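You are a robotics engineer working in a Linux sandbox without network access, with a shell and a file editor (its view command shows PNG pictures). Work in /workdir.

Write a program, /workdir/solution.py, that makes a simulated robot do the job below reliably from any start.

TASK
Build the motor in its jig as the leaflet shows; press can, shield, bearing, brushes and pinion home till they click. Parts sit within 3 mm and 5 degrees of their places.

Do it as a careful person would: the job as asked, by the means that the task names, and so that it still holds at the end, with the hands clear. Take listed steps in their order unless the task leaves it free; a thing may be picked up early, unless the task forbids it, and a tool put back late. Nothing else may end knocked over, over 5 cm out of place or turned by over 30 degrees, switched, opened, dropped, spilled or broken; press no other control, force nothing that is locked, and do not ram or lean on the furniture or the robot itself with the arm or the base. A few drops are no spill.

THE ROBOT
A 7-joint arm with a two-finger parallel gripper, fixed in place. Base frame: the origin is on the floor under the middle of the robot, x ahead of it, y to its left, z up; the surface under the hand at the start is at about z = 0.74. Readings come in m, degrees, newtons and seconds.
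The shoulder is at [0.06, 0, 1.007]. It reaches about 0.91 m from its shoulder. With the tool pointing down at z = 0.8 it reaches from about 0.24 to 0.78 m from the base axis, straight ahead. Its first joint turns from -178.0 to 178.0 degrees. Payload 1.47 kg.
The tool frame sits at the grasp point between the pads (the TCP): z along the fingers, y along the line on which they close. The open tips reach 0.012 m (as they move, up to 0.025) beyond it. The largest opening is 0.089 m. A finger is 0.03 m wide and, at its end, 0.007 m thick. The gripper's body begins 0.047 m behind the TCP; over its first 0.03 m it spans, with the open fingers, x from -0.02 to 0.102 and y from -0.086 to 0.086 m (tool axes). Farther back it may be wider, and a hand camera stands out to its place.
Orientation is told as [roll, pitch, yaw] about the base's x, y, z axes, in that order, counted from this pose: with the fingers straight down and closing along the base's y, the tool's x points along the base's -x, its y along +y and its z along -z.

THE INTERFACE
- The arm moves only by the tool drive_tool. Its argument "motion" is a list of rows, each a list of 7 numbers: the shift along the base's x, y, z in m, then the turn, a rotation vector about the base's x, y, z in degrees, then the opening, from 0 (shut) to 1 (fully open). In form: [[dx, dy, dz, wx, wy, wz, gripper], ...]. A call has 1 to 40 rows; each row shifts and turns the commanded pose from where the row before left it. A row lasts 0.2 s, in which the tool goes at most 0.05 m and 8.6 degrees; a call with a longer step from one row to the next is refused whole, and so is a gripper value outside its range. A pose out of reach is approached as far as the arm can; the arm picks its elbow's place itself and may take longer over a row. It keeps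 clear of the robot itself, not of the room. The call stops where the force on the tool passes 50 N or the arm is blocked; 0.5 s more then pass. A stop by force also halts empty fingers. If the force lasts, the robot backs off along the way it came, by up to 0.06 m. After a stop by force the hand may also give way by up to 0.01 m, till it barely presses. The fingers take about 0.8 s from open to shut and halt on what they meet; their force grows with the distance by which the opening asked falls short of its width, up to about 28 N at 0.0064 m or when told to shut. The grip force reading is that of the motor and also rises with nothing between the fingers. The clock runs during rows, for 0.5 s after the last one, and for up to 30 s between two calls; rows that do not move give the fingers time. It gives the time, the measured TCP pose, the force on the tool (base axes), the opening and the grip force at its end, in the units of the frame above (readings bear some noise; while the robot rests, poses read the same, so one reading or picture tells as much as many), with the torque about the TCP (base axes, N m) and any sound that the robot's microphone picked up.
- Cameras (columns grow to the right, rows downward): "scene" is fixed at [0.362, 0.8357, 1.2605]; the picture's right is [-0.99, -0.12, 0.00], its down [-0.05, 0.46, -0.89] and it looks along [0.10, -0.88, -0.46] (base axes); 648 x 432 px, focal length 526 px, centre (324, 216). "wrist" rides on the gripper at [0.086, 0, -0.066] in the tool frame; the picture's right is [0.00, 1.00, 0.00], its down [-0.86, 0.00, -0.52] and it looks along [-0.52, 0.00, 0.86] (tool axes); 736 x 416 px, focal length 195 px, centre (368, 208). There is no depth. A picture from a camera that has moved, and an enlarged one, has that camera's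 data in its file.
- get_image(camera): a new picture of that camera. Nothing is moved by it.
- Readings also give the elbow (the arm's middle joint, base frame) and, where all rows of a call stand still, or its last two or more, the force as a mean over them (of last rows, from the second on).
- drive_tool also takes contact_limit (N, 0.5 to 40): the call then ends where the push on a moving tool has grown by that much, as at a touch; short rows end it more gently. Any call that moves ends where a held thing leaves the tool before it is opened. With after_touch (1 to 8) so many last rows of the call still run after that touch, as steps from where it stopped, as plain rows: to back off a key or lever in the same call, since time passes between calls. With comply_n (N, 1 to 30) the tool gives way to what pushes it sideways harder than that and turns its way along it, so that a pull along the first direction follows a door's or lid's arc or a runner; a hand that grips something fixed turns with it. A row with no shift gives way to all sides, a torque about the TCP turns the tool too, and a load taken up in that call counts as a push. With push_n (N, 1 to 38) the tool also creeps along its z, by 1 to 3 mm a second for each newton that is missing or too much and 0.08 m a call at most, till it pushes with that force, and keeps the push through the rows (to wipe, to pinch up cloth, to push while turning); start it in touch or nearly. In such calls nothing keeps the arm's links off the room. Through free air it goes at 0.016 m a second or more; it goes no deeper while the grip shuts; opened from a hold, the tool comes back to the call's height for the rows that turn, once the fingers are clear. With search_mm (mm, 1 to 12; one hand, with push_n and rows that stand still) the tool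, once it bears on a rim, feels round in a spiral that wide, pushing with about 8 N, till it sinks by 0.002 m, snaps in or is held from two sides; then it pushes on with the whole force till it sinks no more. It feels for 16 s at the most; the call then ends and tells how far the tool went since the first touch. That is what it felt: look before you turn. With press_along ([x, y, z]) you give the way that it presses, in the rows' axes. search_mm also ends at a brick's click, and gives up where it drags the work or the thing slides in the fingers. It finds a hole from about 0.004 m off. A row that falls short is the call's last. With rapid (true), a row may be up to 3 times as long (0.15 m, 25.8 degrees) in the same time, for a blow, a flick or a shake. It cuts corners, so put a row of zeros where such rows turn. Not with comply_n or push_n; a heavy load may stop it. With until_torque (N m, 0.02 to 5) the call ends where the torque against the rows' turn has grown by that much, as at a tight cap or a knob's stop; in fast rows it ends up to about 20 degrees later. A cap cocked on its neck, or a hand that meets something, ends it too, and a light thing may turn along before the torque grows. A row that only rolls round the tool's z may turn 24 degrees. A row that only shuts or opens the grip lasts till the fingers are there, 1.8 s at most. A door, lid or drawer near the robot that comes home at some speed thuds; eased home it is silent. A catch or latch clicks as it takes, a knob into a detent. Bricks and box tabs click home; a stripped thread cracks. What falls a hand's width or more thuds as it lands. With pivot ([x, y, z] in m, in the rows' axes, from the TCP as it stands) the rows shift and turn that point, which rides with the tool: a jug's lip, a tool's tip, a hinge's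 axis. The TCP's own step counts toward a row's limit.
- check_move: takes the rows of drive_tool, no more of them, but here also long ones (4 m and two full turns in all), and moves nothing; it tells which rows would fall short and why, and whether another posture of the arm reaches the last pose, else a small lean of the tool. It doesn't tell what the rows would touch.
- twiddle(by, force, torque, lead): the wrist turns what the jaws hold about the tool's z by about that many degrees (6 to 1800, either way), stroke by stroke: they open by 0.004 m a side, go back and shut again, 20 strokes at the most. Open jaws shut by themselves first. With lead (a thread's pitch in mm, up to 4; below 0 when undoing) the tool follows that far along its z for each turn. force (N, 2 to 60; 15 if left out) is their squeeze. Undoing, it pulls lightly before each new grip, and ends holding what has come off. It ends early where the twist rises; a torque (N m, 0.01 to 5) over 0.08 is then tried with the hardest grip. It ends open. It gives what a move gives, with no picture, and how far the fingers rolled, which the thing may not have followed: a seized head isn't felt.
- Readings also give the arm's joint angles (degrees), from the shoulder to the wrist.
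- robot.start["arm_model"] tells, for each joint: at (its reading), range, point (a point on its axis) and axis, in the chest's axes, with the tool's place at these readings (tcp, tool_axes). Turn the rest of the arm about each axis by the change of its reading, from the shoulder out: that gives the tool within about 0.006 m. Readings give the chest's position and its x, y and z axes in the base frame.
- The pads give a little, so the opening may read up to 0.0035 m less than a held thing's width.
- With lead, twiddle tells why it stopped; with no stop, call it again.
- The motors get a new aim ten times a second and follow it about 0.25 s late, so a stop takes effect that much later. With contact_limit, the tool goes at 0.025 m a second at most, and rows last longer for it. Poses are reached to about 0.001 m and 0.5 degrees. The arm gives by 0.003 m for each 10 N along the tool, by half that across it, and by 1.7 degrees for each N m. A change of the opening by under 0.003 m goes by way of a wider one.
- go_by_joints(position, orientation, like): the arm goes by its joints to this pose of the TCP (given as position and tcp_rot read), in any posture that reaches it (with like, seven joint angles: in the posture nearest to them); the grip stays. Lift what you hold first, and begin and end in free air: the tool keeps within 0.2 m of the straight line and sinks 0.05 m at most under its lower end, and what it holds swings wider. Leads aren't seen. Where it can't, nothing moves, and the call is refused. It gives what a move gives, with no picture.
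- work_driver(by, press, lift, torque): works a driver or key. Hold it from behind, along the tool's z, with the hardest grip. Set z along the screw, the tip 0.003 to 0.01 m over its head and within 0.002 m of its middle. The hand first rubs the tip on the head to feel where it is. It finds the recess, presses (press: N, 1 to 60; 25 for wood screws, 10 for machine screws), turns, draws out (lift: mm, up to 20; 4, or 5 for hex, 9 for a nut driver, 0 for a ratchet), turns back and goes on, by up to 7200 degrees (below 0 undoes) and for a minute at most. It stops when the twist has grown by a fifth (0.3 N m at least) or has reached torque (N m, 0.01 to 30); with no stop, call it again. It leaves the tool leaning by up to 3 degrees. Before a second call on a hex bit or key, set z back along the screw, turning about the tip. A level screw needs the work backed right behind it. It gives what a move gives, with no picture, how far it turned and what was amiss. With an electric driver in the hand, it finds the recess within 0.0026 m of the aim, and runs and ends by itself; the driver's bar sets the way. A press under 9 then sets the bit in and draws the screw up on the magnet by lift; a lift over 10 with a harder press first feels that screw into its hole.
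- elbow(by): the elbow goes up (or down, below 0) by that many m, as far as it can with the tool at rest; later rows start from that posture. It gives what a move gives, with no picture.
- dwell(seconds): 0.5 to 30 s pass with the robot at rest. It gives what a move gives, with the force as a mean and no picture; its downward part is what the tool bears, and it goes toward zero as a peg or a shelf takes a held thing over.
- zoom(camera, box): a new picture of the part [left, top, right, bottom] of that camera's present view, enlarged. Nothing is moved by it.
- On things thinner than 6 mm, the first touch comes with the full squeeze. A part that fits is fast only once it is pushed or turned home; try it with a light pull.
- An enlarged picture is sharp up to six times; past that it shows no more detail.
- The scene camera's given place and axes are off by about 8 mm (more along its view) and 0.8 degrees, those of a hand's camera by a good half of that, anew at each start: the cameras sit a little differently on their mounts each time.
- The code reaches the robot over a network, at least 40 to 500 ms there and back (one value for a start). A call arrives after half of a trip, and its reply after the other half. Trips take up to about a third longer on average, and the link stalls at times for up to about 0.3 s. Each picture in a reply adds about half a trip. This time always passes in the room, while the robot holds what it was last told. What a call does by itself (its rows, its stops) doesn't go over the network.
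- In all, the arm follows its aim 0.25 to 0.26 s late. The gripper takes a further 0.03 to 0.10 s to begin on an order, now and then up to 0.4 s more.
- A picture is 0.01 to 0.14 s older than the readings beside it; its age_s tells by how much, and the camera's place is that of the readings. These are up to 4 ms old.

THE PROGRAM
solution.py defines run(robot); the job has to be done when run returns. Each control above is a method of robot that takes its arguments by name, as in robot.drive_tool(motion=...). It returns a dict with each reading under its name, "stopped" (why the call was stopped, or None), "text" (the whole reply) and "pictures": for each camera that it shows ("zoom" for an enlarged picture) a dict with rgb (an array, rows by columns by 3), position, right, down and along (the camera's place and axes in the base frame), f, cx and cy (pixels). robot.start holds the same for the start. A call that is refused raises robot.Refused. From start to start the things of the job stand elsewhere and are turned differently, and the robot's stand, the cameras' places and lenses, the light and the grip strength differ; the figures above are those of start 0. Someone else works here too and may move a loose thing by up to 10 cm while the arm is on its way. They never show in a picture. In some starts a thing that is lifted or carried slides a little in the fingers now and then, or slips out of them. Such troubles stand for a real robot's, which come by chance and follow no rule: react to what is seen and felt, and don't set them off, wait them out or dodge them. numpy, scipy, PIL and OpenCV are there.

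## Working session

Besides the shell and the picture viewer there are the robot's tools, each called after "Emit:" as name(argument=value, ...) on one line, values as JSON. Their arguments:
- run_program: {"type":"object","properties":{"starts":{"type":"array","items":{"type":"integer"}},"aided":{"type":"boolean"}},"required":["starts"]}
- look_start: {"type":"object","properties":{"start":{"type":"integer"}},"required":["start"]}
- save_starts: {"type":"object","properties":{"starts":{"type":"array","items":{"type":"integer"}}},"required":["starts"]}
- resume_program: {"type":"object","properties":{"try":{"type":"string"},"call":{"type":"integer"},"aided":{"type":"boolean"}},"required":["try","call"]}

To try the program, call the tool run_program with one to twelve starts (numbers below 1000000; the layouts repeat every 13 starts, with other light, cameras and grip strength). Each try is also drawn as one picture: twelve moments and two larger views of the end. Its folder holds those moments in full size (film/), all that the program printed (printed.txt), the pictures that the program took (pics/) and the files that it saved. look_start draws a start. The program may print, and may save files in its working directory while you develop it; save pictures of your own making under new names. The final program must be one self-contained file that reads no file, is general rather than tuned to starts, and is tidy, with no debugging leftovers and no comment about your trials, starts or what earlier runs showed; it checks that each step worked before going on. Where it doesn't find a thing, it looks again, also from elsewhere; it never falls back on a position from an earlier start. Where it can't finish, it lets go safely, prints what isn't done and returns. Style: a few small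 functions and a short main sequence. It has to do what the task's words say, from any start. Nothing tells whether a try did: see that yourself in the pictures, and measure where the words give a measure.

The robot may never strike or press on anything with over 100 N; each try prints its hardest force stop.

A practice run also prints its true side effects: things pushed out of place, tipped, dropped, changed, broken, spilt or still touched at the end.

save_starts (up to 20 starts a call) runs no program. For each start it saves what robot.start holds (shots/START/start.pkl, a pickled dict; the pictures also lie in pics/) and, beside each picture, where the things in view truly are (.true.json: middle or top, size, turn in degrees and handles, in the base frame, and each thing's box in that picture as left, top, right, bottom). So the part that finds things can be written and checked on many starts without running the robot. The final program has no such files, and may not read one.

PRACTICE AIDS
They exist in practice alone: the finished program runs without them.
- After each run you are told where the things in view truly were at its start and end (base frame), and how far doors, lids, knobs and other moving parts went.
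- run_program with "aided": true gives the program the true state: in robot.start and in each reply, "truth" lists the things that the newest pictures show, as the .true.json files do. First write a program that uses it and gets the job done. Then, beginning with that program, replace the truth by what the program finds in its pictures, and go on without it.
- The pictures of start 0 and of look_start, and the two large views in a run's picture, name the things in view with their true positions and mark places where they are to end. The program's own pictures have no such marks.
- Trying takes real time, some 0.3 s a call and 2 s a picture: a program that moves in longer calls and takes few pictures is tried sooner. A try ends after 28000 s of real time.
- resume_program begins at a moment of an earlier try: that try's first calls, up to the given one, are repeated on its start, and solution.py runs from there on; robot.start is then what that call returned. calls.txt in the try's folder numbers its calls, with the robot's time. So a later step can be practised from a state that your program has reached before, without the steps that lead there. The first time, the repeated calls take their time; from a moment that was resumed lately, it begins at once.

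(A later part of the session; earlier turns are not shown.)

```bash
cd /workdir && cat src/1_geom.py src/2_vision.py
```

```text
"""Builds the DC motor in its jig, in the order of the leaflet.

Lengths are in mm, angles in degrees, poses are 4 x 4 matrices. Parts are found by
fitting the edges of their models to pictures from the hand's camera.
"""
import itertools
from collections import namedtuple

import cv2
import numpy as np
from numpy.linalg import inv, norm
from scipy.optimize import least_squares
from scipy.spatial.transform import Rotation


class Trouble(Exception):
    """A step did not work."""


# ---------------------------------------------------------------- poses

DOWN = np.diag([-1.0, 1.0, -1.0, 1.0])
UP = np.array([0.0, 0.0, 1.0])


def shift(x=0.0, y=0.0, z=0.0):
    pose = np.eye(4)
    pose[:3, 3] = x, y, z
    return pose


def turn(x=0.0, y=0.0, z=0.0):
    pose = np.eye(4)
    pose[:3, :3] = cv2.Rodrigues(np.radians([x, y, z]))[0]
    return pose


def nudge(step):
    return shift(*step[:3]) @ turn(*step[3:])


def carry(pose, points):
    return np.asarray(points, float) @ pose[:3, :3].T + pose[:3, 3]


def gap(start, end):
    """The shift and the rotation vector, in base axes, from one pose to another."""
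    rotation = Rotation.from_matrix(end[:3, :3] @ start[:3, :3].T)
    return np.r_[end[:3, 3] - start[:3, 3], rotation.as_rotvec(degrees=True)]


def heading(vector):
    return np.degrees(np.arctan2(vector[1], vector[0]))


def lean(pose):
    return np.degrees(np.arccos(np.clip(pose[2, 2], -1, 1)))


# ---------------------------------------------------------------- models

def arc(radius, z, start=0, end=360, x=0, y=0):
    count = int(np.radians(end - start) * radius) + 2
    angle = np.radians(np.linspace(start, end, count + 1))
    return np.c_[x + radius * np.cos(angle), y + radius * np.sin(angle), np.full(count + 1, z)]


def line(a, b):
    count = int(norm(np.subtract(b, a))) + 1
    return a + np.linspace(0.06, 0.94, count + 1)[:, None] * np.subtract(b, a)


def frame(*corners):
    return [line(a, b) for a, b in zip(corners, corners[1:] + corners[:1])]


def square(half, z):
    return frame((half, half, z), (-half, half, z), (-half, -half, z), (half, -half, z))


def window(x, z, half_x, half_z, y):
    return frame((x - half_x, y, z - half_z), (x + half_x, y, z - half_z),
                 (x + half_x, y, z + half_z), (x - half_x, y, z + half_z))


def around(count, edges, first=0):
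    return [carry(turn(z=first + 360 * k / count), edge) for k in range(count) for edge in edges]


def block_distance(points, half_x, half_y, corner, low, high):
    """Signed distance from an upright block with rounded corners."""
    x = np.abs(points[..., 0]) - half_x + corner
    y = np.abs(points[..., 1]) - half_y + corner
    side = np.hypot(x.clip(0), y.clip(0)) + np.maximum(x, y).clip(None, 0) - corner
    end = np.maximum(low - points[..., 2], points[..., 2] - high)
    return np.hypot(side.clip(0), end.clip(0)) + np.maximum(side, end).clip(None, 0)


def rod(radius, low, high):
    return radius, radius, radius, low, high


class Shape:
    """A thing's visible edges and its bulk, about its own z axis.

    rings: (radius, z) of round edges; rods: (radius, low, high) of round walls;
    fillets: rounded edges, as the points on their axis and the step from there to their crest;
    under: edges that show once it has fallen over;
    hull: blocks that enclose it; hollow: blocks cut out of the hull;
    period: the turn after which it looks much the same, or 0 if it is round.
    """

    def __init__(self, hull, hollow=(), rings=(), rods=(), edges=(), fillets=(), under=(), period=0):
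        self.hull, self.hollow, self.rods, self.fillets, self.period = hull, hollow, rods, fillets, period
        self.edges, self.under = [arc(*ring) for ring in rings] + list(edges), list(under)
        self.height = max(block[4] for block in hull)
        self.radius = max(np.hypot(x - c, y - c) + c for x, y, c, _, _ in hull)
        self.size, reach = max(2 * self.radius, self.height), self.radius + 4
        grid = np.mgrid[-reach:reach:4, -reach:reach:4, -3:self.height + 4:4].reshape(3, -1).T
        grid = grid[np.abs(self.distance(grid) - 2.1) < 2]
        slope = np.stack([self.distance(grid + step) - self.distance(grid) for step in np.eye(3) / 100])
        self.skin = grid - (100 * slope * self.distance(grid)).T

    def distance(self, points):
        return np.min([block_distance(points, *block) for block in self.hull], axis=0)

    def contains(self, points):
        inside = self.distance(points) < -0.25
        for block in self.hollow:
            inside &= block_distance(points, *block) > 0.25
        return inside

    def outline(self, eye, upright):
        """Points on the edges that may show from eye, and the edges' directions."""
        edges = self.edges + ([] if upright else self.under)
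        for radius, low, high in self.rods:
            spread = np.degrees(np.arccos(min(1, radius / norm(eye[:2]))))
            wall = line((radius, 0, low), (radius, 0, high))
            edges += [carry(turn(z=heading(eye) + side * spread), wall) for side in (1, -1)]
        for axis, crest in self.fillets:
            rim = np.cross(axis[-1] - axis[0], eye - axis[0])
            rim *= np.sign(rim @ crest) * norm(crest) / norm(rim)
            edges.append(axis + (rim if rim @ crest > 0.6 * crest @ crest else crest))
        points = np.vstack([(edge[1:] + edge[:-1]) / 2 for edge in edges])
        ways = np.vstack([np.diff(edge, axis=0) for edge in edges])
        stride = sum(map(len, self.edges)) // 450 + 1
        return points[::stride], (ways / norm(ways, axis=1)[:, None])[::stride]


def jig_shape():
    guide = [line((r, -16, z), (r, 16, z)) for r, z in ((28.5, 20.2), (30.2, 28), (35, 28))]
    guide += [line((30.2, y, 28), (35, y, 28)) for y in (-16, 16)]
    screw = [arc(4.4, 10.5, x=39, y=y) for y in (-53, 53)]
    plate = frame((46.9, 61, 7.7), (-46.9, 61, 7.7), (-46.9, -61, 7.7), (46.9, -61, 7.7))
    return Shape([(47, 61, 0, 0, 8), (35, 35, 0, 0, 20), (35, 16, 0, 0, 28), (16, 35, 0, 0, 28)],
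                 hollow=[(28.5, 28.5, 0, 20, 29), (30.2, 30.2, 0, 26, 29)],
                 edges=around(4, guide) + around(2, screw) + plate + square(35.1, 20.2), period=180)


def cap_shape():
    side = [line((27.8, -20, 33.6), (27.8, 20, 33.6)), arc(8, 33.6, 0, 90, 19.8, 19.8)]
    slot = window(0, 22.1, 4, 4, 27.9) + window(0, 22.1, 4.8, 4.8, 28)
    corner = line((19.8, 19.8, 0), (19.8, 19.8, 33.6))
    terminals = window(-8, 21.4, 4.3, 4.7, -28.1) + window(8, 21.4, 4.3, 4.7, -28.1)
    return Shape([(28, 28, 8, 0, 33.8), rod(25.2, 0, 38.6), rod(24, 0, 40)],
                 hollow=[rod(21.6, 33.9, 41), rod(10.7, 12, 41), rod(11.6, 33, 41)],
                 rings=[(25.2, 33.7), (25.2, 38.6), (23.9, 39.9), (21.7, 39.7), (21.5, 33.9),
                        (11.85, 33.9), (10.65, 32.6)],
                 edges=around(4, side) + around(2, slot, 90) + around(2, terminals), period=90,
                 fillets=list(zip(around(4, [corner]), around(4, [(5.7, 5.7, 0)]))),
                 under=around(4, [edge - (0, 0, 33.4) for edge in side]))


def armature_shape():
    return Shape([rod(4, 0, 116), rod(10, 13, 31), rod(11, 33, 88.5), rod(16, 35, 85),
                  rod(18.6, 42, 82), rod(3, 116, 130)],
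                 rings=[(3.2, 0), (10, 13.2), (10, 30.3), (18.5, 42), (18.5, 82), (17.1, 82),
                        (6, 89.7), (4, 89.9), (4, 115.2), (3, 129.4)],
                 rods=[(4, 1, 12), (10, 14, 30), (18.6, 42, 82), (4, 91, 115), (3, 117, 129)])


def brush_shape():
    edges = square(3.5, 18) + square(3.5, 24.1) + square(3.2, 31)
    edges += around(4, [line((3.45, 3.45, 18), (3.35, 3.35, 30.5))])
    c, k, low, top = 5.65, 1.27, 1.8, 16.2
    axes = [line((c, c, low), (c, c, top)), line((c, -c, low), (c, c, low)),
            line((c, -c, top), (c, c, top))]
    fillets = list(zip(around(4, axes), around(4, [(k, k, 0), (k, 0, -k), (k, 0, k)])))
    return Shape([(7.5, 7.5, 1.6, 1, 17), (6.5, 6.5, 1, 0, 18), (3.5, 3.5, 0.5, 0, 31)], edges=edges,
                 fillets=fillets, period=90)


def can_shape():
    magnet = [arc(25.3, 52.1, -70, 70), arc(19.6, 49.4, -70, 70)]
    for angle in (-70, 70):
        ends = [line((25.3, 0, 52.1), (22.3, 0, 52.1)), line((22.3, 0, 52.1), (19.6, 0, 49.4)),
                line((19.6, 0, 49.4), (19.6, 0, 25))]
        magnet += around(1, ends, angle)
    label = [arc(28.5, z, -126, -54) for z in (16, 43)]
    label += [carry(turn(z=angle), line((28.5, 0, 16), (28.5, 0, 43))) for angle in (-126, -54)]
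    return Shape([rod(28.4, 0, 60)],
                 hollow=[rod(26.1, 51, 61), rod(26.1, -1, 8), rod(19.6, -1, 61), (8, 26, 0, -1, 61)],
                 rings=[(28.3, 60), (26.15, 60), (28.4, 0)], rods=[(28.4, 1, 59)],
                 edges=around(2, magnet) + label, under=[arc(26.15, 0)], period=180)


def shield_shape():
    rib = [line((16.2, y, 17.2), (24.4, y, 13.4)) for y in (-1.5, 1.5)]
    return Shape([rod(25.5, 0, 6), rod(28.4, 5.2, 12.2), rod(27.8, 6, 13), rod(15.8, 6, 19)],
                 hollow=[rod(7.8, -1, 20), rod(21.6, -1, 5.2), rod(11.2, 13, 20), rod(12, 18.2, 20)],
                 rings=[(28.5, 5.2), (28.5, 12.1), (27.7, 12.9), (15.9, 12.9), (15.3, 19),
                        (12.05, 19), (11.2, 18), (7.8, 13)],
                 rods=[(28.5, 5.5, 12)], edges=around(4, rib, 45), period=90,
                 under=[arc(*ring) for ring in ((25.2, 1.3), (23.9, 0), (21.7, 0.2), (7.8, 5.2))])


def pinion_shape():
    tooth = [line((6.9, side * 1.1, 15.2), (9.3, side * 0.3, 15)) for side in (1, -1)]
    flank = [line((9.3, 0, 1), (9.3, 0, 15))] + [edge * (1, 1, -1) + (0, 0, 16) for edge in tooth]
    return Shape([rod(9.4, 1, 15), rod(6.4, 0, 16)], hollow=[rod(3.1, -1, 17), rod(3.9, 15.2, 17)],
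                 rings=[(6.42, 16), (3.9, 16), (3.13, 15.1)], edges=around(12, tooth), period=30,
                 under=around(12, flank) + [arc(6.42, 0), arc(3.9, 0)])


SHAPES = {
    "jig": jig_shape(),
    "stand": Shape([(36.5, 36.5, 4, 0, 32.3)], hollow=[rod(10.7, 0, 33)], rings=[(11.1, 32.2)],
                   edges=square(36.3, 32.1), period=90),
    "cap": cap_shape(),
    "armature": armature_shape(),
    "brush": brush_shape(),
    "can": can_shape(),
    "spacer": Shape([rod(7, 0, 9.5)], hollow=[rod(4.2, -1, 10), rod(4.8, 8.8, 10)],
                    rings=[(6.97, 9.1), (6.6, 9.5), (4.85, 9.5), (4.18, 8.7), (6.9, 0.2)],
                    rods=[(7, 0.5, 9)], under=[arc(4.85, 0)]),
    "shield": shield_shape(),
    "bearing": Shape([rod(11, 0, 11)], hollow=[rod(4.15, -1, 12)],
                     rings=[(10.75, 10.95), (9.52, 11), (5.95, 11), (4.3, 10.9), (10.9, 0.2)],
                     rods=[(11, 0.5, 10.5)], under=[arc(9.52, 0), arc(4.3, 0.1)]),
    "pinion": pinion_shape(),
}


class Thing:
    """A named shape at a pose."""

    def __init__(self, name, pose):
        self.name, self.shape, self.pose = name, SHAPES[name], pose

    def at(self, pose):
        return Thing(self.name, pose)

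    @property
    def middle(self):
        return carry(self.pose, (0, 0, self.shape.height / 2))

    @property
    def skin(self):
        return carry(self.pose, self.shape.skin)

    def moved(self, step, axes):
        """The thing after a step along and about these axes."""
        return self.at(axes @ nudge(step) @ inv(axes) @ self.pose)

    def spun(self, angles):
        """The thing turned about the upright through its middle by each of the angles."""
        return [self.moved((0, 0, 0, 0, 0, angle), shift(*self.middle)) for angle in angles]


def fingertip(width):
    """How far the tips reach beyond the TCP at this opening."""
    return np.sqrt(55 ** 2 - (width / 2 - 9) ** 2) - 29.6


def hand_boxes(width):
    """The hand as boxes (low corner, high corner) in the tool frame, the fingers first."""
    tip, half = fingertip(width), width / 2
    finger = [((-15, half, tip - 38), (15, half + 7, tip)),
              ((-8, half + 7, tip - 38), (8, half + 13, tip - 6)),
              ((-14, half, tip - 56), (14, half + 28, tip - 38)),
              ((-14, half, -105), (14, min(half + 56, 87), tip - 56))]
    boxes = np.array(finger, float)
    mirrored = np.sort(boxes * (1, -1, 1), axis=1)
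    body = [((-25, -50, -95), (25, 50, -54)), ((-38, -50, -160), (38, 50, -95)),
            ((-40, -40, -290), (40, 40, -160)), ((-57, -17, -135), (-25, 17, -74)),
            ((76, -20, -100), (110, 20, -50)), ((38, -8, -135), (80, 8, -88))]
    return np.vstack([boxes, mirrored, body])


# ---------------------------------------------------------------- vision

ON_BENCH = (50, 50, 0.3, 0.2, 0.2, 30)
STRAIN = 0.004
RAY = np.cumsum(np.linspace(0.6, 3.6, 56))


def pick_pixels(image, pixels, interpolation=cv2.INTER_LINEAR):
    pixels = pixels.astype(np.float32)
    return cv2.remap(image, pixels[..., 0], pixels[..., 1], interpolation,
                     borderMode=cv2.BORDER_REPLICATE)


def edge_field(image):
    """At each pixel a vector at twice the angle of the edge's normal, of length 0 to 1."""
    dx, dy = (cv2.Sobel(image, cv2.CV_32F, *order, scale=0.125) for order in ((1, 0), (0, 1)))
    field = np.dstack([(dx * dx - dy * dy).sum(2), 2 * (dx * dy).sum(2)])
    field = cv2.GaussianBlur(field, (0, 0), 0.7)
    size = np.sqrt(norm(field, axis=2, keepdims=True)) + 1e-3
    return field / (size * (size + 2 + 2 * np.median(size)))


def doubled(normals):
    return np.c_[normals[:, 0] ** 2 - normals[:, 1] ** 2, 2 * normals[:, 0] * normals[:, 1]]


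def stencil(pixels, values, size):
    """A small picture that holds the values at the pixels."""
    kernel = np.zeros((size[1], size[0], values.shape[1]), np.float32)
    column, row = np.round(pixels).astype(int).T
    np.add.at(kernel, (row, column), values / len(values))
    return kernel


class View:
    """A picture from the hand's camera, with the camera's pose and the hand's."""

    def __init__(self, picture, mount, tool, width):
        self.rgb, self.f = picture["rgb"], picture["f"]
        self.centre = np.array([picture["cx"], picture["cy"]]) - 0.5
        self.size = np.array(self.rgb.shape[1::-1])
        self.given = shift(*1000 * np.array(picture["position"]))
        axes = np.array([picture["right"], picture["down"], picture["along"]]).T
        self.given[:3, :3] = Rotation.from_matrix(axes).as_matrix()
        self.pose, self.tool, self.width = self.given @ mount, tool, width
        self.tone = 16 * np.sqrt(self.rgb.astype(np.float32) + 4)
        self.smooth = cv2.GaussianBlur(self.tone, (0, 0), 0.8)
        self.field = edge_field(self.smooth)

    def project(self, points, pose=None):
        local = carry(inv(self.pose if pose is None else pose), points)
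        return self.f * local[..., :2] / local[..., 2:].clip(1) + self.centre

    def ground(self, pixels, z):
        """Where the rays through these pixels meet the level z."""
        rays = np.c_[(pixels - self.centre) / self.f, np.ones(len(pixels))] @ self.pose[:3, :3].T
        return self.pose[:3, 3] + rays * ((z - self.pose[2, 3]) / rays[:, 2:].clip(None, -0.05))

    def clear_of_fingers(self, points):
        eye, local = carry(inv(self.tool), self.pose[:3, 3]), carry(inv(self.tool), points)
        boxes = hand_boxes(self.width)[:8, :, None] + np.array([-0.6, 0.6])[:, None, None]
        cuts = (boxes - eye) / (local - eye + 1e-9)
        enter, leave = cuts.min(1).max(2), cuts.max(1).min(2)
        return ~((enter < leave) & (enter < 1) & (leave > 0)).any(0)

    def shows(self, points, blockers=()):
        """Which points are in the picture and hidden by no finger and none of the blockers."""
        pixels = self.project(points)
        seen = ((pixels > 4) & (pixels < self.size - 5)).all(1) & self.clear_of_fingers(points)
        ways = self.pose[:3, 3] - points
        ways /= norm(ways, axis=1)[:, None]
        for thing in blockers:
            aside = norm(np.cross(thing.middle - points, ways), axis=1)
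            near = seen & (aside < np.hypot(thing.shape.radius, thing.shape.height / 2))
            rays = points[near, None] + RAY[:, None] * ways[near, None]
            seen[near] = ~thing.shape.contains(carry(inv(thing.pose), rays)).any(1)
        return seen

    def edges(self, thing, blockers=()):
        """The thing's visible edge points, in its own frame, and their normals in the picture."""
        points, ways = thing.shape.outline(carry(inv(thing.pose), self.pose[:3, 3]), lean(thing.pose) < 45)
        along = self.project(carry(thing.pose, points + ways)) - self.project(carry(thing.pose, points))
        normals = along[:, ::-1] * (-1, 1) / (norm(along, axis=1)[:, None] + 1e-9)
        seen = self.shows(carry(thing.pose, points), [thing, *blockers])
        return points[seen], normals[seen]

    def support(self, thing, blockers=()):
        """How well the picture bears out each visible edge point, from -1 to 1."""
        points, normals = self.edges(thing, blockers)
        if len(points) == 0:
            return np.zeros(0)
        found = pick_pixels(self.field, self.project(carry(thing.pose, points))[None])[0]
        return (found * doubled(normals)).sum(1)

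    def silhouette(self, things):
        mask = np.zeros(self.rgb.shape[:2], np.uint8)
        for thing in things:
            pixels = self.project(thing.skin).clip(-5000, 5000).astype(np.int32)
            cv2.fillConvexPoly(mask, cv2.convexHull(pixels), 1)
        return mask

    def nearest_edges(self, pixels, normals, reach):
        """The distance along each normal to the likeliest edge, and its weight."""
        steps = np.arange(-reach - 1.5, reach + 1.6, 0.5)
        track = pixels[:, None] + steps[:, None] * normals[:, None]
        along = 1.5 * normals[:, None, ::-1] * (-1, 1)
        profile = sum(pick_pixels(self.smooth, track + k * along, cv2.INTER_CUBIC) for k in (-1, 0, 1))
        slope = norm(profile[:, 2:] - profile[:, :-2], axis=2) / 3
        before, peak, after, steps = slope[:, :-2], slope[:, 1:-1], slope[:, 2:], steps[2:-2]
        weight = (peak >= before) * (peak > after) * (peak > 2) * peak / (peak + 8)
        best = np.arange(len(pixels)), (weight * np.exp(-(steps / reach) ** 2)).argmax(1)
        bend = np.minimum(before - 2 * peak + after, -1e-6)[best]
        return steps[best[1]] + ((before - after)[best] / bend / 4).clip(-0.5, 0.5), weight[best]


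def flow(view, points, thing, axes):
    """How the points' pixels change with each of the thing's six steps in these axes."""
    base = view.project(carry(thing.pose, points))
    return base, np.stack([(view.project(carry(thing.moved(step, axes).pose, points)) - base) * 100
                           for step in np.eye(6) / 100], axis=-1)


def refine(guess, step, views, axes, slack, blockers, reaches):
    """Improve a step that takes a guess onto the edges in the views."""
    stiffness = np.diag(slack ** -2)
    if not guess.shape.period:
        axis = guess.pose[:3, 2] @ axes[:3, :3]
        stiffness[3:, 3:] += 100 * np.outer(axis, axis)
    seen = [view.edges(guess.moved(step, axes), blockers) for view in views]
    for reach in reaches:
        rows = [np.zeros((0, 8))]
        for view, (points, normals) in zip(views, seen):
            if len(points) > 10:
                pixels, change = flow(view, points, guess.moved(step, axes), axes)
                miss, weight = view.nearest_edges(pixels, normals, reach)
                rows.append(np.c_[np.einsum("ni,nij->nj", normals, change), miss,
                                  weight * 30 / len(points)])
        rows, more = np.vstack(rows), np.zeros(6)
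        slopes, miss = rows[:, :6], rows[:, 6]
        for _ in range(5):
            weight = rows[:, 7] / (1 + ((miss - slopes @ more) / max(0.6, reach / 3)) ** 2)
            more = np.linalg.solve(slopes.T @ (slopes * weight[:, None]) + stiffness,
                                   slopes.T @ (weight * miss) - stiffness @ step)
        step = step + more
    return step


def score(thing, views, blockers=()):
    support = np.concatenate([view.support(thing, blockers) for view in views])
    return support.sum() / max(len(support), 25)


def proof(thing, views, blockers=()):
    """The weight of what speaks for a pose: edges that are there count for it, missing ones against."""
    return sum((view.support(thing, blockers) - 0.35).sum() for view in views)


def slide(guesses, view, axes, slack, reach, blockers):
    """For each guess the shift, up to reach mm, at which its edges suit best; the best come first."""
    pixel = view.f / norm(guesses[0].middle - view.pose[:3, 3])
    scale = min(1.0, 110 / (pixel * guesses[0].shape.size))
    span = int(reach * pixel * scale) + 1
    small = cv2.resize(view.smooth, None, fx=scale, fy=scale, interpolation=cv2.INTER_AREA)
    field = cv2.copyMakeBorder(cv2.GaussianBlur(edge_field(small), (0, 0), 0.7),
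                               *[span + 2] * 4, cv2.BORDER_CONSTANT)
    offsets = np.mgrid[-span:span + 1, -span:span + 1].T.reshape(-1, 2) / scale
    ranked = []
    for guess in guesses:
        points, normals = view.edges(guess, blockers)
        if len(points) < 15:
            continue
        pixels, change = flow(view, points, guess, axes)
        pixels = (pixels + 0.5) * scale + span + 1.5
        low, high = pixels.min(0).astype(int), pixels.max(0).astype(int) + 2
        patch = field[low[1] - span:high[1] + span, low[0] - span:high[0] + span]
        fits = cv2.matchTemplate(patch, stencil(pixels - low, doubled(normals), high - low), cv2.TM_CCORR)
        strains = offsets @ np.linalg.pinv(change.mean(0)[:, :3] * slack[:3]).T
        fits = fits.ravel() - STRAIN * (strains ** 2).sum(1)
        ranked.append((fits.max(), guess, np.r_[strains[fits.argmax()] * slack[:3], 0, 0, 0]))
    return [entry[1:] for entry in sorted(ranked, key=lambda entry: -entry[0])]


def locate(guesses, views, slack=ON_BENCH, reach=12, blockers=(), axes=None):
    """The thing near one of the guesses that suits the views best, and its score.

    slack is the thing's likely leeway along and about the axes, by default upright ones.
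    """
    axes, slack = shift(*guesses[0].middle) if axes is None else axes, np.array(slack, float)
    starts = slide(guesses, views[0], axes, slack, reach, blockers)[:3]
    results = [(0.0, guesses[0], 0.0)]
    for guess, step in starts + [(guesses[0], np.zeros(6))] * (len(guesses) == 1):
        for reaches in (7, 5, 4), (4, 3, 2, 1.5):
            step = refine(guess, step, views, axes, slack, blockers, reaches)
        thing = guess.moved(step, axes)
        fit = score(thing, views, blockers)
        results.append((fit - STRAIN * ((step / slack) ** 2).sum(), thing, fit))
    return max(results, key=lambda result: result[0])[1:]
```

```bash
cd /workdir && cat src/3_arm.py src/4_survey.py
```

```text
# ---------------------------------------------------------------- arm

FULL_WIDTH = 88.7
PLAY = 12
JOINT_LOW = np.array([-150, -100, -1, 18, -130, -85, -160])
JOINT_HIGH = np.array([150, 105, 1, 174, 130, 165, 160])


class Chain:
    """The arm's kinematics, with the elbow straight above the line from shoulder to wrist."""

    def __init__(self, start):
        model, chest = start["arm_model"], shift(*1000 * np.array(start["chest position"]))
        chest[:3, :3] = np.array(start["chest axes"]).T
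        self.rest = np.array(model["at"])
        self.points = carry(chest, 1000 * np.array(model["point"]))
        self.axes = np.array(model["axis"]) @ chest[:3, :3].T
        tool = shift(*1000 * np.array(model["tcp"]))
        tool[:3, :3] = np.array(model["tool_axes"]).T
        self.tool = chest @ tool

    def forward(self, joints):
        """The tool's pose, and a point on each joint's axis and its direction."""
        link, points, axes = np.eye(4), [], []
        for point, axis, angle in zip(self.points, self.axes, joints - self.rest):
            points.append(link[:3, :3] @ point + link[:3, 3])
            axes.append(link[:3, :3] @ axis)
            joint = turn(*axis * angle)
            joint[:3, 3] = point - joint[:3, :3] @ point
            link = link @ joint
        return link @ self.tool, np.array(points), np.array(axes)

    def solve(self, pose, loosely=False):
        """Joint angles for a tool pose, or None where it is out of easy reach."""
        wrist = carry(pose, (0, 0, -250))
        joints = np.array([heading(wrist - self.points[0]), 25, 0, 95, 0, 60, 0.0])
        twist = self.forward(joints)[0][:3, :3].T @ pose[:3, :3]
        joints[6] = heading((twist[0, 0] + twist[1, 1], twist[1, 0] - twist[0, 1]))
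        for _ in range(25):
            tool, points, axes = self.forward(joints)
            miss = gap(tool, pose) * (1, 1, 1, 5, 5, 5)
            if norm(miss) < 0.5:
                joints[6] = (joints[6] + 180) % 360 - 180
                return joints if loosely or ((JOINT_LOW < joints) & (joints < JOINT_HIGH)).all() else None
            slopes = np.r_[np.radians(np.cross(axes, tool[:3, 3] - points)).T, 5 * axes.T]
            slopes[:, 2] = 0
            step = slopes.T @ np.linalg.solve(slopes @ slopes.T + 0.02 * np.eye(6), miss)
            joints += step * min(1, 25 / np.abs(step).max())
        return None


class Arm:
    """Moves the hand, and looks through its camera."""

    def __init__(self, robot):
        self.robot, self.reading = robot, robot.start
        self.chain = Chain(robot.start)
        self.opening, self.span, self.clicked = 1.0, 0.0, False
        self.mount = np.eye(4)
        self.lens = View(robot.start["pictures"]["wrist"], self.mount, self.tool, self.width)
        self.camera = inv(self.tool) @ self.lens.given

    @property
    def tool(self):
        pose = shift(*1000 * np.array(self.reading["position"]))
        pose[:3, :3] = Rotation.from_euler("xyz", self.reading["tcp_rot"], degrees=True).as_matrix()
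        return pose @ DOWN

    @property
    def width(self):
        return 1000 * self.reading["width"]

    @property
    def holding(self):
        """Whether the fingers are shut on something as wide as the span."""
        return -4.5 < self.width - self.span < 2

    def call(self, control, **arguments):
        try:
            self.reading = getattr(self.robot, control)(**arguments)
        except self.robot.Refused as refusal:
            raise Trouble(f"the robot refused a move: {refusal}")
        self.clicked |= any(sound in str(self.reading.get("heard")) for sound in ("snap", "click"))
        return self.reading["stopped"]

    def rows(self, steps, **options):
        """Run steps of (mm, degrees); returns why they were stopped, or None."""
        motion = [[*map(float, step[:3] / 1000), *map(float, step[3:]), self.opening] for step in steps]
        for first in range(0, len(motion), 40):
            stopped = self.call("drive_tool", motion=motion[first:first + 40], **options)
            if stopped:
                return stopped
        return None

    def drive(self, *poses, pace=30, rest=2, **options):
        """Go through tool poses in straight lines, by pace mm a row at most."""
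        steps = []
        for start, end in zip((self.tool, *poses), poses):
            way = gap(start, end)
            count = int(max(norm(way[:3]) / pace, norm(way[3:]) / 7)) + 1
            steps += [way / count] * count
        return self.rows(steps + [np.zeros(6)] * rest, **options)

    def settle(self, goal):
        """Make up what a move fell short by."""
        for _ in range(3):
            if norm(gap(self.tool, goal) * (1, 1, 1, 0.7, 0.7, 0.7)) < 0.7:
                return
            if self.drive(goal):
                break
        if norm(gap(self.tool, goal)) > 2.5:
            raise Trouble("the hand did not get to its place")

    def rise(self, height):
        """Lift the hand straight up till its tips are at this height."""
        tips = carry(self.tool, (0, 0, 25))
        if tips[2] < height:
            self.drive(shift(z=height - tips[2]) @ self.tool, rest=0)

    def swing(self, goal):
        """Go to a tool pose by the joints; both ends must be in free air."""
        joints = None if goal is None else self.chain.solve(goal)
        if joints is None:
            raise Trouble("a pose is out of reach")
        angles = Rotation.from_matrix((goal @ DOWN)[:3, :3]).as_euler("xyz", degrees=True)
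        return self.call("go_by_joints", position=(goal[:3, 3] / 1000).tolist(),
                         orientation=angles.tolist(), like=joints.tolist())

    def grip(self, width):
        self.opening = float(np.clip(width / FULL_WIDTH, 0, 1))
        self.rows([np.zeros(6)] * 2)

    def zoom(self, low, high):
        """An enlarged picture of this part of the camera's view."""
        half = np.maximum((high - low) / 2, self.lens.size / 12)
        half = np.minimum(half, self.lens.size / 2)
        middle = np.clip((low + high) / 2, half, self.lens.size - half)
        box = np.round([*(middle - half), *(middle + half)]).astype(int).tolist()
        picture = self.robot.zoom(camera="wrist", box=box)["pictures"]["zoom"]
        return View(picture, self.mount, self.tool, self.width)

    def look(self, points, margin):
        """A picture of these points with margin mm round them."""
        camera = self.tool @ self.camera @ self.mount
        pixels = self.lens.project(points, camera)
        spare = margin * self.lens.f / carry(inv(camera), points)[:, 2:].clip(30)
        return self.zoom((pixels - spare).min(0), (pixels + spare).max(0))

    def aimed(self, point, distance, azimuth, slant, off_axis=0):
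        """The tool pose whose camera sees a point from this azimuth and slant off the upright."""
        sight = turn(z=azimuth) @ turn(y=slant)
        camera = shift(*point) @ sight @ shift(z=distance) @ turn(y=off_axis) @ turn(x=180) @ turn(z=90)
        return camera @ inv(self.camera)


# ---------------------------------------------------------------- survey

KIT = {"cap": 1, "armature": 1, "brush": 2, "can": 1, "spacer": 1, "shield": 1, "bearing": 1,
       "pinion": 1, "stand": 1}
HUES = {"red": (-12, 11), "brass": (11, 64), "blue": (200, 255)}
TINTS = {"brush": "red", "armature": "brass", "spacer": "brass", "pinion": "brass", "stand": "blue"}
# The tilts at which a part may rest, the usual one first; some parts are alike at both ends.
RESTS = {"cap": (0, 90, 180), "armature": (90, 0), "brush": (90, 0), "can": (0, 90), "spacer": (0, 90),
         "shield": (0, 90, 180), "bearing": (0, 90), "pinion": (0, 90), "stand": (0,)}
WORK_AREA = (560, 200, 740)


def fallen(thing):
    """By how many quarter turns a thing is off its usual way up."""
    return round(abs(lean(thing.pose) - RESTS[thing.name][0]) / 90)


def least_fit(name):
    return 0.25 if name == "armature" else 0.4


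def swell(mask, size):
    return cv2.dilate(mask, np.ones((size, size), np.uint8))


def opened(mask, size):
    return cv2.morphologyEx(mask, cv2.MORPH_OPEN, np.ones((size, size), np.uint8))


def tinted(view, tint):
    hsv = cv2.cvtColor(view.rgb.astype(np.float32) / 255, cv2.COLOR_RGB2HSV)
    first, last = HUES[tint]
    return ((hsv[..., 0] - first) % 360 < last - first) & (hsv[..., 1] > 0.42) & (hsv[..., 2] > 0.1)


def clutter(view):
    """Where an overview shows something other than the bare mat."""
    tone = np.log(cv2.GaussianBlur(view.rgb.astype(np.float32), (0, 0), 0.9) + 12)
    steep = cv2.morphologyEx(tone, cv2.MORPH_GRADIENT, np.ones((4, 4), np.uint8)).max(2) > 0.24
    areas = cv2.connectedComponents(opened(1 - steep.astype(np.uint8), 7), connectivity=4)[1]
    return (areas != np.bincount(areas.ravel())[1:].argmax() + 1).astype(np.uint8)


def set_down(thing, point):
    """The thing, turned as it is, with its middle over a point and its foot at that height."""
    return thing.at(shift(*np.subtract(point, (*thing.middle[:2], thing.skin[:, 2].min()))) @ thing.pose)


def resting(name, point, tilt):
    """Guesses at how a thing with this tilt rests at a point."""
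    thing = set_down(Thing(name, turn(y=tilt) @ turn(z=15 * (name == "pinion"))), point)
    step = min(10, 330 / thing.shape.size)
    return thing.spun(np.arange(0, 360 if tilt == 90 else max(thing.shape.period, 1), step))


def find_jig(view):
    """The jig, with its x axis away from the robot, and the score of that fit."""
    radius = np.hypot(*np.mgrid[-45:46, -45:46]) * (view.pose[2, 3] - WORK_AREA[2] - 28) / view.f
    band = np.exp(-((radius - 33) / 6) ** 2).astype(np.float32)
    guides = cv2.filter2D(tinted(view, "brass").astype(np.float32), -1, band)
    x, y, _ = view.ground(np.array([cv2.minMaxLoc(guides)[3]]), WORK_AREA[2] + 28)[0]
    guesses = Thing("jig", shift(x, y, WORK_AREA[2])).spun(heading((x, y)) + np.arange(-88, 90, 4))
    return locate(guesses, [view], (30, 30, 10, 0.5, 0.5, 30), reach=35)


def fit_mount(views, jigs, level=None):
    """The camera's offset on its mount and the jig's pose that agree best with all views."""
    corners = np.vstack(around(4, [[(45, 55, 8), (32, 0, 28)]]))
    seen = [view.project(carry(jig.pose, corners)) for view, jig in zip(views, jigs)]

    def jig_pose(x):
        return shift(x[6], x[7], level or x[8]) @ turn(z=x[9])

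    def misses(x):
        pixels = [view.project(carry(jig_pose(x), corners), view.given @ nudge(x[:6])) for view in views]
        return np.r_[np.ravel(np.subtract(pixels, seen)), x[:3] / 10, x[3:6]]

    start = np.r_[np.zeros(6), jigs[0].pose[:3, 3], heading(jigs[0].pose[:, 0])]
    best = least_squares(misses, start, loss="soft_l1")
    return nudge(best.x[:6]), jig_pose(best.x), np.median(np.abs(best.fun))


def overview(arm, point):
    """A wide picture from high over a point, with the fingers left out."""
    poses = (arm.aimed(point, 390, 0, slant, 18) for slant in range(0, -65, -8))
    arm.rise(point[2] + 230)
    arm.swing(next((pose for pose in poses if arm.chain.solve(pose) is not None), None))
    arm.drive(arm.tool)
    return arm.zoom(np.array([155, 0]), np.array([581, 241]))


def circle_jig(arm):
    """Find the jig and look at it from all round; returns the views and the jig as seen in each."""
    for aside in 0, 120, -120, 240:
        jig, fit = find_jig(overview(arm, np.add(WORK_AREA, (0, aside, 0))))
        if fit < 0.4:
            continue
        views, jigs, bearing = [], [], heading(jig.middle)
        for azimuth, slant, side in ((-135, 31, 0), (-70, 52, 0), (0, 20, 100), (0, 20, -100),
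                                     (70, 8, 0), (135, 42, 0)):
            point = jig.middle + turn(z=bearing)[:3, :3] @ (0, side, 6)
            pose = arm.aimed(point, 205, bearing + azimuth, slant, 6)
            if arm.chain.solve(pose) is not None:
                arm.swing(pose)
                arm.drive(pose)
                view = arm.look(jig.middle[None], 70)
                seen, fit = locate([jig], [view], (30, 30, 30, 3, 3, 5), reach=20)
                if fit > 0.3:
                    views.append(view)
                    jigs.append(seen)
        if len(views) >= 4 and fit_mount(views, jigs)[2] < 1:
            return views, jigs
    raise Trouble("the jig was not found")


class Bench:
    """What is known to be where: the jig with what is built in it, loose things, the leaflet."""

    def __init__(self, arm, jig):
        self.arm, self.jig = arm, jig
        self.built, self.loose, self.walls = [jig], [], np.zeros((0, 3))
        self.held, self.origin, self.lost, self.upset = None, None, [], set()
        self.spots = [carry(jig.pose, (x, y, 0))
                      for x, y in ((-130, -170), (130, -170), (130, 170), (-130, 170))]
        self.spots += [carry(jig.pose, (x, y, 0))
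                       for x, y in ((0, 0), (0, 380), (-200, 0), (200, 0), (0, -380))]

    @property
    def level(self):
        return self.jig.pose[2, 3]

    def others(self, *things):
        return [other for other in self.built + self.loose if other not in things]

    def spare(self, name):
        """How many of these parts are not yet built in."""
        return KIT[name] - sum(thing.name == name for thing in self.built)

    def note(self, thing):
        """Add a loose thing, in place of the one that was seen longest ago."""
        kin = [other for other in self.loose if other.name == thing.name]
        stale = kin[:max(0, len(kin) + 1 - self.spare(thing.name))]
        self.loose = [other for other in self.loose if other not in stale] + [thing]

    def lose(self, thing):
        """Take a thing off the map; the next search begins where it was."""
        self.loose = [other for other in self.loose if other is not thing]
        self.lost = [thing]

    def missing(self, known):
        return [name for name in KIT if sum(thing.name == name for thing in known) < self.spare(name)]

    def identify(self, region, names):
        """Enlarge a region of points on a floor and tell which of the named things rests there."""
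        view, middle = self.arm.look(region, 30), (region.min(0) + region.max(0)) / 2
        extent = np.ptp(region, axis=0).max()
        tints = {tint: tinted(view, tint) for tint in HUES}
        best, best_rank = None, 0
        for name in names:
            size = SHAPES[name].size
            if size > 1.8 * extent or (name in TINTS and tints[TINTS[name]].sum() < 150):
                continue
            fits = [locate(resting(name, middle, tilt), [view], reach=max(10, extent / 2), blockers=self.others())
                    for tilt in RESTS[name][:None if name in self.upset else 1]]
            debug("  tilts", name, [(round(lean(t.pose)), round(f, 2), round(proof(t, [view], self.others()))) for t, f in fits])
            thing, fit = max(fits, key=lambda fit: proof(fit[0], [view], self.others()) + 3 * (fit is fits[0]))
            mask = view.silhouette([thing]) > 0
            shares = {tint: where[mask].sum() / (mask.sum() + 1) for tint, where in tints.items()}
            tint = max(shares, key=shares.get) if max(shares.values()) > 0.08 else None
            rank = fit * min(1, size / extent) ** 0.7 * (tint == TINTS.get(name)) * (fit > least_fit(name))
            debug("  id", name, round(lean(thing.pose)), round(fit, 2), tint, round(rank, 2), round(extent))
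            if rank > best_rank:
                best, best_rank = thing, rank
        keep(view, [best] if best else [], "id")
        return best

    def survey(self, point):
        """Bring the map up to date round a point; returns the loose things that were seen."""
        view = overview(self.arm, (*point[:2], self.level))
        mask, seen = clutter(view), []
        for thing in list(self.loose):
            if view.shows(thing.skin, self.others(thing)).mean() > 0.7:
                self.loose.remove(thing)
                if swell(mask, 3)[view.silhouette([thing]) > 0].mean() > 0.93 or self.still_there(thing):
                    self.loose.append(thing)
                    seen.append(thing)
        mask[swell(view.silhouette(self.others()), 11) > 0] = 0
        self.map_walls(view, mask)
        while (region := self.next_patch(view, mask)) is not None:
            thing = self.identify(region, self.missing(seen))
            if thing:
                self.note(thing)
                seen.append(thing)
                mask[swell(view.silhouette([thing]), 11) > 0] = 0
        keep(view, self.others(), "survey")
        return seen

    def survey_jig(self):
        """Look on the jig for what is not on the map; returns what was seen."""
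        overview(self.arm, self.jig.pose[:3, 3])
        for floor in 20, 8:
            region = carry(self.jig.pose, [(-40, -40, floor), (40, 40, floor)])
            if thing := self.identify(region, self.missing(self.loose)):
                self.note(thing)
                return [thing]
        return []

    def still_there(self, thing):
        view = self.arm.look(thing.skin, 12)
        return locate([thing], [view], reach=3, blockers=self.others(thing))[1] > least_fit(thing.name)

    def map_walls(self, view, mask):
        """Take big patches beyond the jig, such as the leaflet, out of the mask as steep slopes."""
        big = opened(mask, 75)
        mask[swell(big, 25) > 0] = 0
        rows, columns = 6 * np.array(np.nonzero(big[::6, ::6]))
        points = view.ground(np.c_[columns, rows], self.level)
        depth = cv2.distanceTransform(big, cv2.DIST_L2, 3)[rows, columns]
        points[:, 2] += (5 + 2 * depth * (view.pose[2, 3] - self.level) / view.f).clip(0, 270)
        self.walls = points[carry(inv(self.jig.pose), points)[:, 0] > 80]

    def next_patch(self, view, mask):
        """The points on the bench under the largest whole patch in the mask that is not yet tried."""
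        while True:
            _, labels, boxes, _ = cv2.connectedComponentsWithStats(opened((mask == 1).astype(np.uint8), 7))
            if len(boxes) == 1:
                return None
            label = boxes[1:, 4].argmax() + 1
            mask[labels == label] = 2
            corner, size = boxes[label, :2], boxes[label, 2:4]
            if corner.min() > 0 and (corner + size < view.size).all() and size.max() > 9:
                region = view.ground(np.argwhere(labels == label)[:, ::-1], self.level + 8)
                return region - (0, 0, 8)
```

```bash
cd /workdir && cat src/5_plan.py src/6_steps.py
```

```text
# ---------------------------------------------------------------- planning

# Where on its axis a part is pinched, how wide it is there, how far below that the fingers
# reach, and how far the hand rolls round the axis to reach a far part; the best come first.
Pinch = namedtuple("Pinch", "height width depth roll", defaults=[0])
PINCHES = {
    "cap": [Pinch(22, 55.6, 12.5), Pinch(26, 55.6, 8)],
    "armature": [Pinch(66, 37.2, 15.5), Pinch(66, 37.2, 9), Pinch(15, 20, 7.5, 28)],
    "brush": [Pinch(0, 15, 5.8), Pinch(9, 15, 5)],
    "can": [Pinch(44, 56.8, 14), Pinch(30, 56.8, 12)],
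    "spacer": [Pinch(5.5, 14, 3.3)],
    "shield": [Pinch(9.3, 56.9, 3.8)],
    "bearing": [Pinch(8.8, 22, 2), Pinch(6, 22, 3.5)],
    "pinion": [Pinch(9, 18.8, 5.5)],
}
FLATS = {"cap": range(0, 360, 90), "brush": range(0, 360, 90), "pinion": range(15, 360, 30)}
LEANS = (0, 15, 30, 45)
Move = namedtuple("Move", "tool width goal")


def box_distance(points, boxes):
    """Each point's signed distance from the nearest of the boxes."""
    outside = np.abs(points[:, None] - boxes.mean(1)) - np.ptp(boxes, axis=1) / 2
    return (norm(outside.clip(0), axis=2) + outside.max(2).clip(None, 0)).min(1)


def way_up(tool):
    """The steepest direction that lies in the plane of the pads."""
    way = UP - tool[2, 1] * tool[:3, 1]
    return way / norm(way)


class Room:
    """The obstacles round the hand, as points that each want a margin kept."""

    def __init__(self, bench, *left_out):
        parts = [(thing.skin, 0.4 if thing in bench.built else 3) for thing in bench.others(*left_out)]
        parts += [(bench.walls, 8)]
        self.points = np.vstack([points for points, _ in parts])
        self.margins = np.concatenate([np.full(len(points), margin) for points, margin in parts])
        self.chain, self.eye, self.level = bench.arm.chain, bench.arm.camera[:3, 3], bench.level

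    def round_hand(self, tool, width, floor=1):
        """The free space under the hand and beside it."""
        boxes = hand_boxes(width)
        lowest = carry(tool, boxes.mean(1))[:, 2] - np.ptp(boxes, axis=1) @ np.abs(tool[2, :3]) / 2
        local = carry(inv(tool), self.points)
        near = (np.abs(local - (25, 0, -130)) < (110, 110, 185)).all(1)
        beside = box_distance(local[near], boxes) - self.margins[near]
        return lowest.min() - self.level - floor, beside.min(initial=25)

    def round_thing(self, thing, floor=0):
        near = norm(self.points - thing.middle, axis=1) < thing.shape.size + 25
        distance = thing.shape.distance(carry(inv(thing.pose), self.points[near]))
        return thing.skin[:, 2].min() - self.level - floor, (distance - self.margins[near]).min(initial=25)

    def round_arm(self, tool):
        """The free space round the forearm and wrist; negative where the pose is out of reach."""
        joints = self.chain.solve(tool)
        if joints is None:
            return -1
        spine = np.linspace(*self.chain.forward(joints)[1][3:5], 9)
        apart = norm(self.points[::3, None] - spine, axis=2).min()
        return min(apart, spine[:, 2].min() - self.level) - 62

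    def ease(self, tool, width, way):
        """How much room a hand has that comes to a pose along a way, closes and opens; at most 12."""
        worst = 12
        for part, play in (0, 0), (0, PLAY), (0.3, PLAY), (1, PLAY):
            under, beside = self.round_hand(shift(*np.multiply(way, part)) @ tool, width + play)
            worst = min(worst, beside, under if under < 0 else 12)
            if worst < 0:
                return worst
        return min(worst, self.round_arm(tool), self.round_arm(shift(z=110) @ tool))

    def blind(self, tool, point):
        """Whether something stands between the camera and a point."""
        sight = np.linspace(carry(tool, self.eye), point, 30)[:-3]
        return norm(self.points[::2, None] - sight, axis=2).min() < 5

    def raised(self, tool, width, held):
        """The lowest pose over this one at which the hand and what it holds pass over all."""
        while min(*self.round_hand(tool, width, 58),
                  *(self.round_thing(held.at(tool @ held.pose), 58) if held else ())) < 12:
            tool = shift(z=10) @ tool
        return tool


def grasps(thing, pinch, tilt):
    """Tool poses that pinch a resting part across its axis, with the hand leaning by tilt."""
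    depth, sine, cosine = pinch.depth, np.sin(np.radians(max(tilt, 0.1))), np.cos(np.radians(tilt))
    ahead = (min(depth * cosine / sine, (30 - depth * sine) / cosine) - depth * sine / cosine) / 2
    if abs(lean(thing.pose) - 90) < 45:
        yaws = heading(thing.pose[:, 2]) + np.array([0, 180])
    else:
        yaws = heading(thing.pose[:, 1]) + np.array(FLATS.get(thing.name, range(0, 360, 15)))
    point, tip = carry(thing.pose, (0, 0, pinch.height)), fingertip(pinch.width)
    return [shift(*point) @ turn(z=yaw) @ turn(x=roll) @ shift(-side * ahead, 0, -depth)
            @ turn(y=-side * tilt) @ shift(side * 15, 0, tip) @ DOWN
            for yaw in yaws for roll in {pinch.roll, -pinch.roll} for side in (1, -1)[:1 + (tilt > 0)]]


def twist(tool):
    """How far the hand is turned from facing straight out from the robot."""
    return abs((heading(tool[:, 0]) - heading(tool[:, 3]) + 180) % 360 - 180)


def plan(room, thing, goals, way, tilts):
    """The best move that takes a part to one of its goals, which it enters against a way; or None.

    goals gives the part's possible poses for a hold, that is its pose in the tool's frame.
    """
    options = []
    for pinch, tilt in itertools.product(PINCHES[thing.name], tilts):
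        takes = [(room.ease(tool, pinch.width, 60 * way_up(tool)), tool) for tool in grasps(thing, pinch, tilt)
                 if box_distance(carry(inv(tool), thing.skin), hand_boxes(pinch.width)).min() > -2]
        for ease, tool in sorted(takes, key=lambda take: -take[0]):
            hold = inv(tool) @ thing.pose
            for goal in goals(hold) if ease >= 0 and len(options) < 13 else ():
                put, over = goal @ inv(hold), thing.at(shift(*way) @ goal).middle
                if lean(put @ DOWN) < max(52, *tilts) + 1 and (there := room.ease(put, pinch.width, way)) >= 0:
                    merit = min(ease, 8) + min(there, 8) - twist(put) / 30
                    merit -= 5 * room.blind(shift(z=35) @ tool, thing.middle)
                    if not room.blind(shift(*way) @ put, over):
                        options.append((merit, Move(tool, pinch.width, goal)))
        if options:
            return max(options, key=lambda option: option[0])[1]
    return None


# ---------------------------------------------------------------- handling

def travel(bench, goal):
    """Take the hand, with what it holds, over everything to a pose."""
    arm, room, held = bench.arm, Room(bench), bench.held
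    ends = [room.raised(pose, arm.width, held) for pose in (arm.tool, goal)]
    first, last = arm.chain.solve(ends[0], loosely=True), arm.chain.solve(ends[1], loosely=True)
    if first is None or last is None:
        raise Trouble("a pose is out of reach")
    count = int(max(np.abs(last - first).max() / 5.5, norm(gap(*ends)[:3]) / 24)) + 2
    path = [arm.chain.forward(joints)[0] for joints in np.linspace(first, last, count)[1:-1]]
    lifts = [0, *(room.raised(pose, arm.width, held)[2, 3] - pose[2, 3] for pose in path), 0]
    path = [shift(z=max(lifts[k:k + 3])) @ pose for k, pose in enumerate(path)]
    stopped = arm.drive(ends[0], *path, ends[1], goal, pace=35)
    if stopped:
        raise Trouble(f"a move was {stopped}")


def vantages(bench, thing):
    """Free poses from which the camera sees a thing's side, with their azimuths."""
    arm, room = bench.arm, Room(bench)
    for (distance, slant, off_axis), aside in itertools.product(
            ((200, 45, 12), (260, 50, 0), (300, 58, -8)), (50, -50, 135, -135, 90, -90, 0, 155, -155)):
        azimuth = heading(thing.middle) + aside
        tool = arm.aimed(thing.middle, distance, azimuth, slant, off_axis)
        if min(*room.round_hand(tool, arm.width, 65), room.round_arm(tool)) > 10:
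            yield azimuth, tool


def confirm(bench, thing, views):
    """Bring a loose thing's pose up to date from close views, or find that it has gone."""
    found, fit = locate([thing], views, reach=5, blockers=bench.others(thing))
    keep(views[0], [found], "confirm")
    debug("confirm", thing.name, round(fit, 2), gap(thing.pose, found.pose))
    moved, thing.pose = norm(found.middle - thing.middle), found.pose
    if fit < least_fit(thing.name) + 0.15 * (moved > 4):
        bench.lose(thing)
    if moved > 4 or thing not in bench.loose:
        raise Trouble(f"the {thing.name} is no longer where it was")


def study(bench, thing, period):
    """Look at a part from its sides till slots, label or ribs tell which way it faces."""
    views, tried, blockers = [], [], bench.others(thing)
    for azimuth, tool in vantages(bench, thing):
        if any(abs((azimuth - other + 180) % 360 - 180) < 60 for other in tried):
            continue
        travel(bench, tool)
        views, tried = [bench.arm.look(thing.skin, 15), *views], tried + [azimuth]
        confirm(bench, thing, views)
        turns = thing.spun(range(period))
        proofs = np.array([proof(one, views, blockers) for one in turns])
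        thing.pose = turns[proofs.argmax()].pose
        lead = proofs.max() - np.roll(proofs, -proofs.argmax())[13:-12].max()
        debug("study", thing.name, round(azimuth), proofs.argmax(), round(lead, 1))
        if lead > 8:
            return confirm(bench, thing, views)
    raise Trouble(f"it cannot be seen which way the {thing.name} faces")


def check_hold(bench):
    if not bench.arm.holding:
        raise Trouble(f"the {bench.held.name} slipped out of the fingers")


def take(bench, thing, move):
    """Grip a part as planned, after a last look."""
    arm, hold = bench.arm, inv(move.tool) @ thing.pose
    above = shift(*(np.ptp(thing.skin[:, 2]) + 18) * way_up(move.tool))
    arm.span = move.width
    arm.grip(arm.span + PLAY)
    travel(bench, above @ move.tool)
    confirm(bench, thing, [arm.look(thing.skin, 12)])
    tool = thing.pose @ inv(hold)
    arm.settle(above @ tool)
    if arm.drive(tool, pace=5, contact_limit=8):
        bench.lose(thing)
        raise Trouble(f"the fingers met something on their way to the {thing.name}")
    arm.settle(tool)
    held = thing.at(inv(arm.tool) @ thing.pose)
    held.pose[1, 3] -= held.middle[1]
    arm.grip(0)
    debug("grip", thing.name, round(arm.width, 2), "tilt", round(lean(tool @ DOWN)), gap(tool, arm.tool))
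    if not arm.holding:
        arm.grip(arm.span + PLAY)
        bench.lose(thing)
        raise Trouble(f"the {thing.name} is not in the fingers")
    bench.loose.remove(thing)
    bench.held, bench.origin = held, thing.pose


def sight(bench):
    """See how the held part sits in the fingers, where it may have slid; returns it as it stands."""
    arm, held = bench.arm, bench.held
    check_hold(bench)
    part = held.at(arm.tool @ held.pose)
    view, axes = arm.look(part.skin, 12), shift(*part.middle) @ turn(z=heading(arm.tool[:, 1]))
    sunk, fit = locate([part], [view], (0.4, 0.3, 4, 1.5, 0.5, 0.7), 12, bench.built, axes)
    swung, better = locate([part], [view], (0.4, 5, 5, 8, 0.5, 0.7), 12, bench.built, axes)
    debug("sight", held.name, round(fit, 2), gap(part.pose, sunk.pose), round(better, 2), gap(part.pose, swung.pose))
    part = swung if better > fit + 0.08 else sunk
    keep(view, [part], "sight")
    if max(fit, better) < 0.7 * least_fit(held.name):
        raise Trouble(f"the {held.name} cannot be made out in the fingers")
    held.pose = inv(arm.tool) @ part.pose
    return part


def release(bench, way):
    """Open the fingers and draw them back along a way; returns the part that was held."""
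    arm, part = bench.arm, bench.held.at(bench.arm.tool @ bench.held.pose)
    arm.grip(arm.span + PLAY)
    bench.held = None
    back = shift(*20 * way / norm(way)) @ arm.tool
    arm.drive(back, shift(z=20) @ back, pace=15)
    return part


def put_down(bench, goal):
    """Lower the held part onto the bench till it touches, and let go."""
    arm, held = bench.arm, bench.held
    travel(bench, shift(z=25) @ goal @ inv(held.pose))
    arm.drive(shift(z=-3) @ goal @ inv(held.pose), pace=2, contact_limit=3)
    check_hold(bench)
    part = release(bench, way_up(arm.tool))
    bench.note(set_down(part.at(goal), (*part.middle[:2], bench.level)))


def let_go(bench):
    """Empty the hand after some trouble: put back what it holds, or note that it fell."""
    arm, held = bench.arm, bench.held
    if held and arm.holding:
        try:
            put_down(bench, bench.origin)
        except Trouble as trouble:
            print(trouble)
    if bench.held:
        bench.upset.add(held.name)
        bench.lose(release(bench, UP))


def free_spots(bench, *left_out):
    """The roomiest places on the bench near the jig."""
    spots = carry(bench.jig.pose, np.mgrid[-200:101:25, -275:276:25, 0:1].reshape(3, -1).T)
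    spots = spots[np.abs(norm(spots[:, :2], axis=1) - 540) < 130]
    taken = Room(bench, *left_out).points[::4, :2]
    space = norm(spots[:, None, :2] - taken, axis=2).min(1).clip(None, 130)
    order = np.argsort(norm(spots - bench.jig.middle, axis=1) / 10 - space)
    chosen = []
    for spot in spots[order]:
        if len(chosen) < 3 and all(norm(spot - other) > 90 for other in chosen):
            chosen.append(spot)
    return chosen


def feel_level(bench):
    """The bench's height, from a light touch at a free spot."""
    arm, spot = bench.arm, free_spots(bench)[0]
    tool = shift(*spot) @ turn(z=heading(spot) + 180) @ shift(z=fingertip(0)) @ DOWN
    arm.grip(0)
    travel(bench, shift(z=10) @ tool)
    touched = arm.drive(shift(z=-12) @ tool, pace=1, contact_limit=4)
    level = carry(arm.tool, (0, 0, fingertip(0)))[2]
    debug("level", level, bench.level, arm.reading["wrist_force"])
    arm.rise(level + 40)
    return level if touched and abs(level - bench.level) < 5 else bench.level


def plan_aside(bench, room, thing, suits=lambda thing: True):
    """A move that takes a part to a free spot, turned in a way that suits; or None."""
    if plan(room, thing, lambda hold: [thing.pose], 60 * UP, LEANS):
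        for spot in free_spots(bench, thing):
            poses = [one.pose for one in set_down(thing, spot).spun(range(0, 360, 30)) if suits(one)]
            if move := plan(room, thing, lambda hold: poses, 60 * UP, LEANS):
                return move
    return None


def plan_righting(bench, room, thing):
    """A move that gives a fallen part a quarter turn toward its usual way up; or None."""
    def goals(hold):
        turned = [thing.at(thing.pose @ turn(*angle * hold[1, :3])) for angle in (90, -90)]
        return [one.pose for part in turned if fallen(part) < fallen(thing)
                for one in set_down(part, spot + drop * UP).spun(range(0, 360, 45))]

    for spot, drop in itertools.product(free_spots(bench, thing), (0, 7, 14)):
        if move := plan(room, thing, goals, 60 * UP, (58, 32)):
            return move
    return None


def move_aside(bench, thing, move):
    debug("move aside", thing.name, move.goal[:3, 3], round(lean(thing.pose)), round(lean(move.goal)))
    take(bench, thing, move)
    put_down(bench, move.goal)
```

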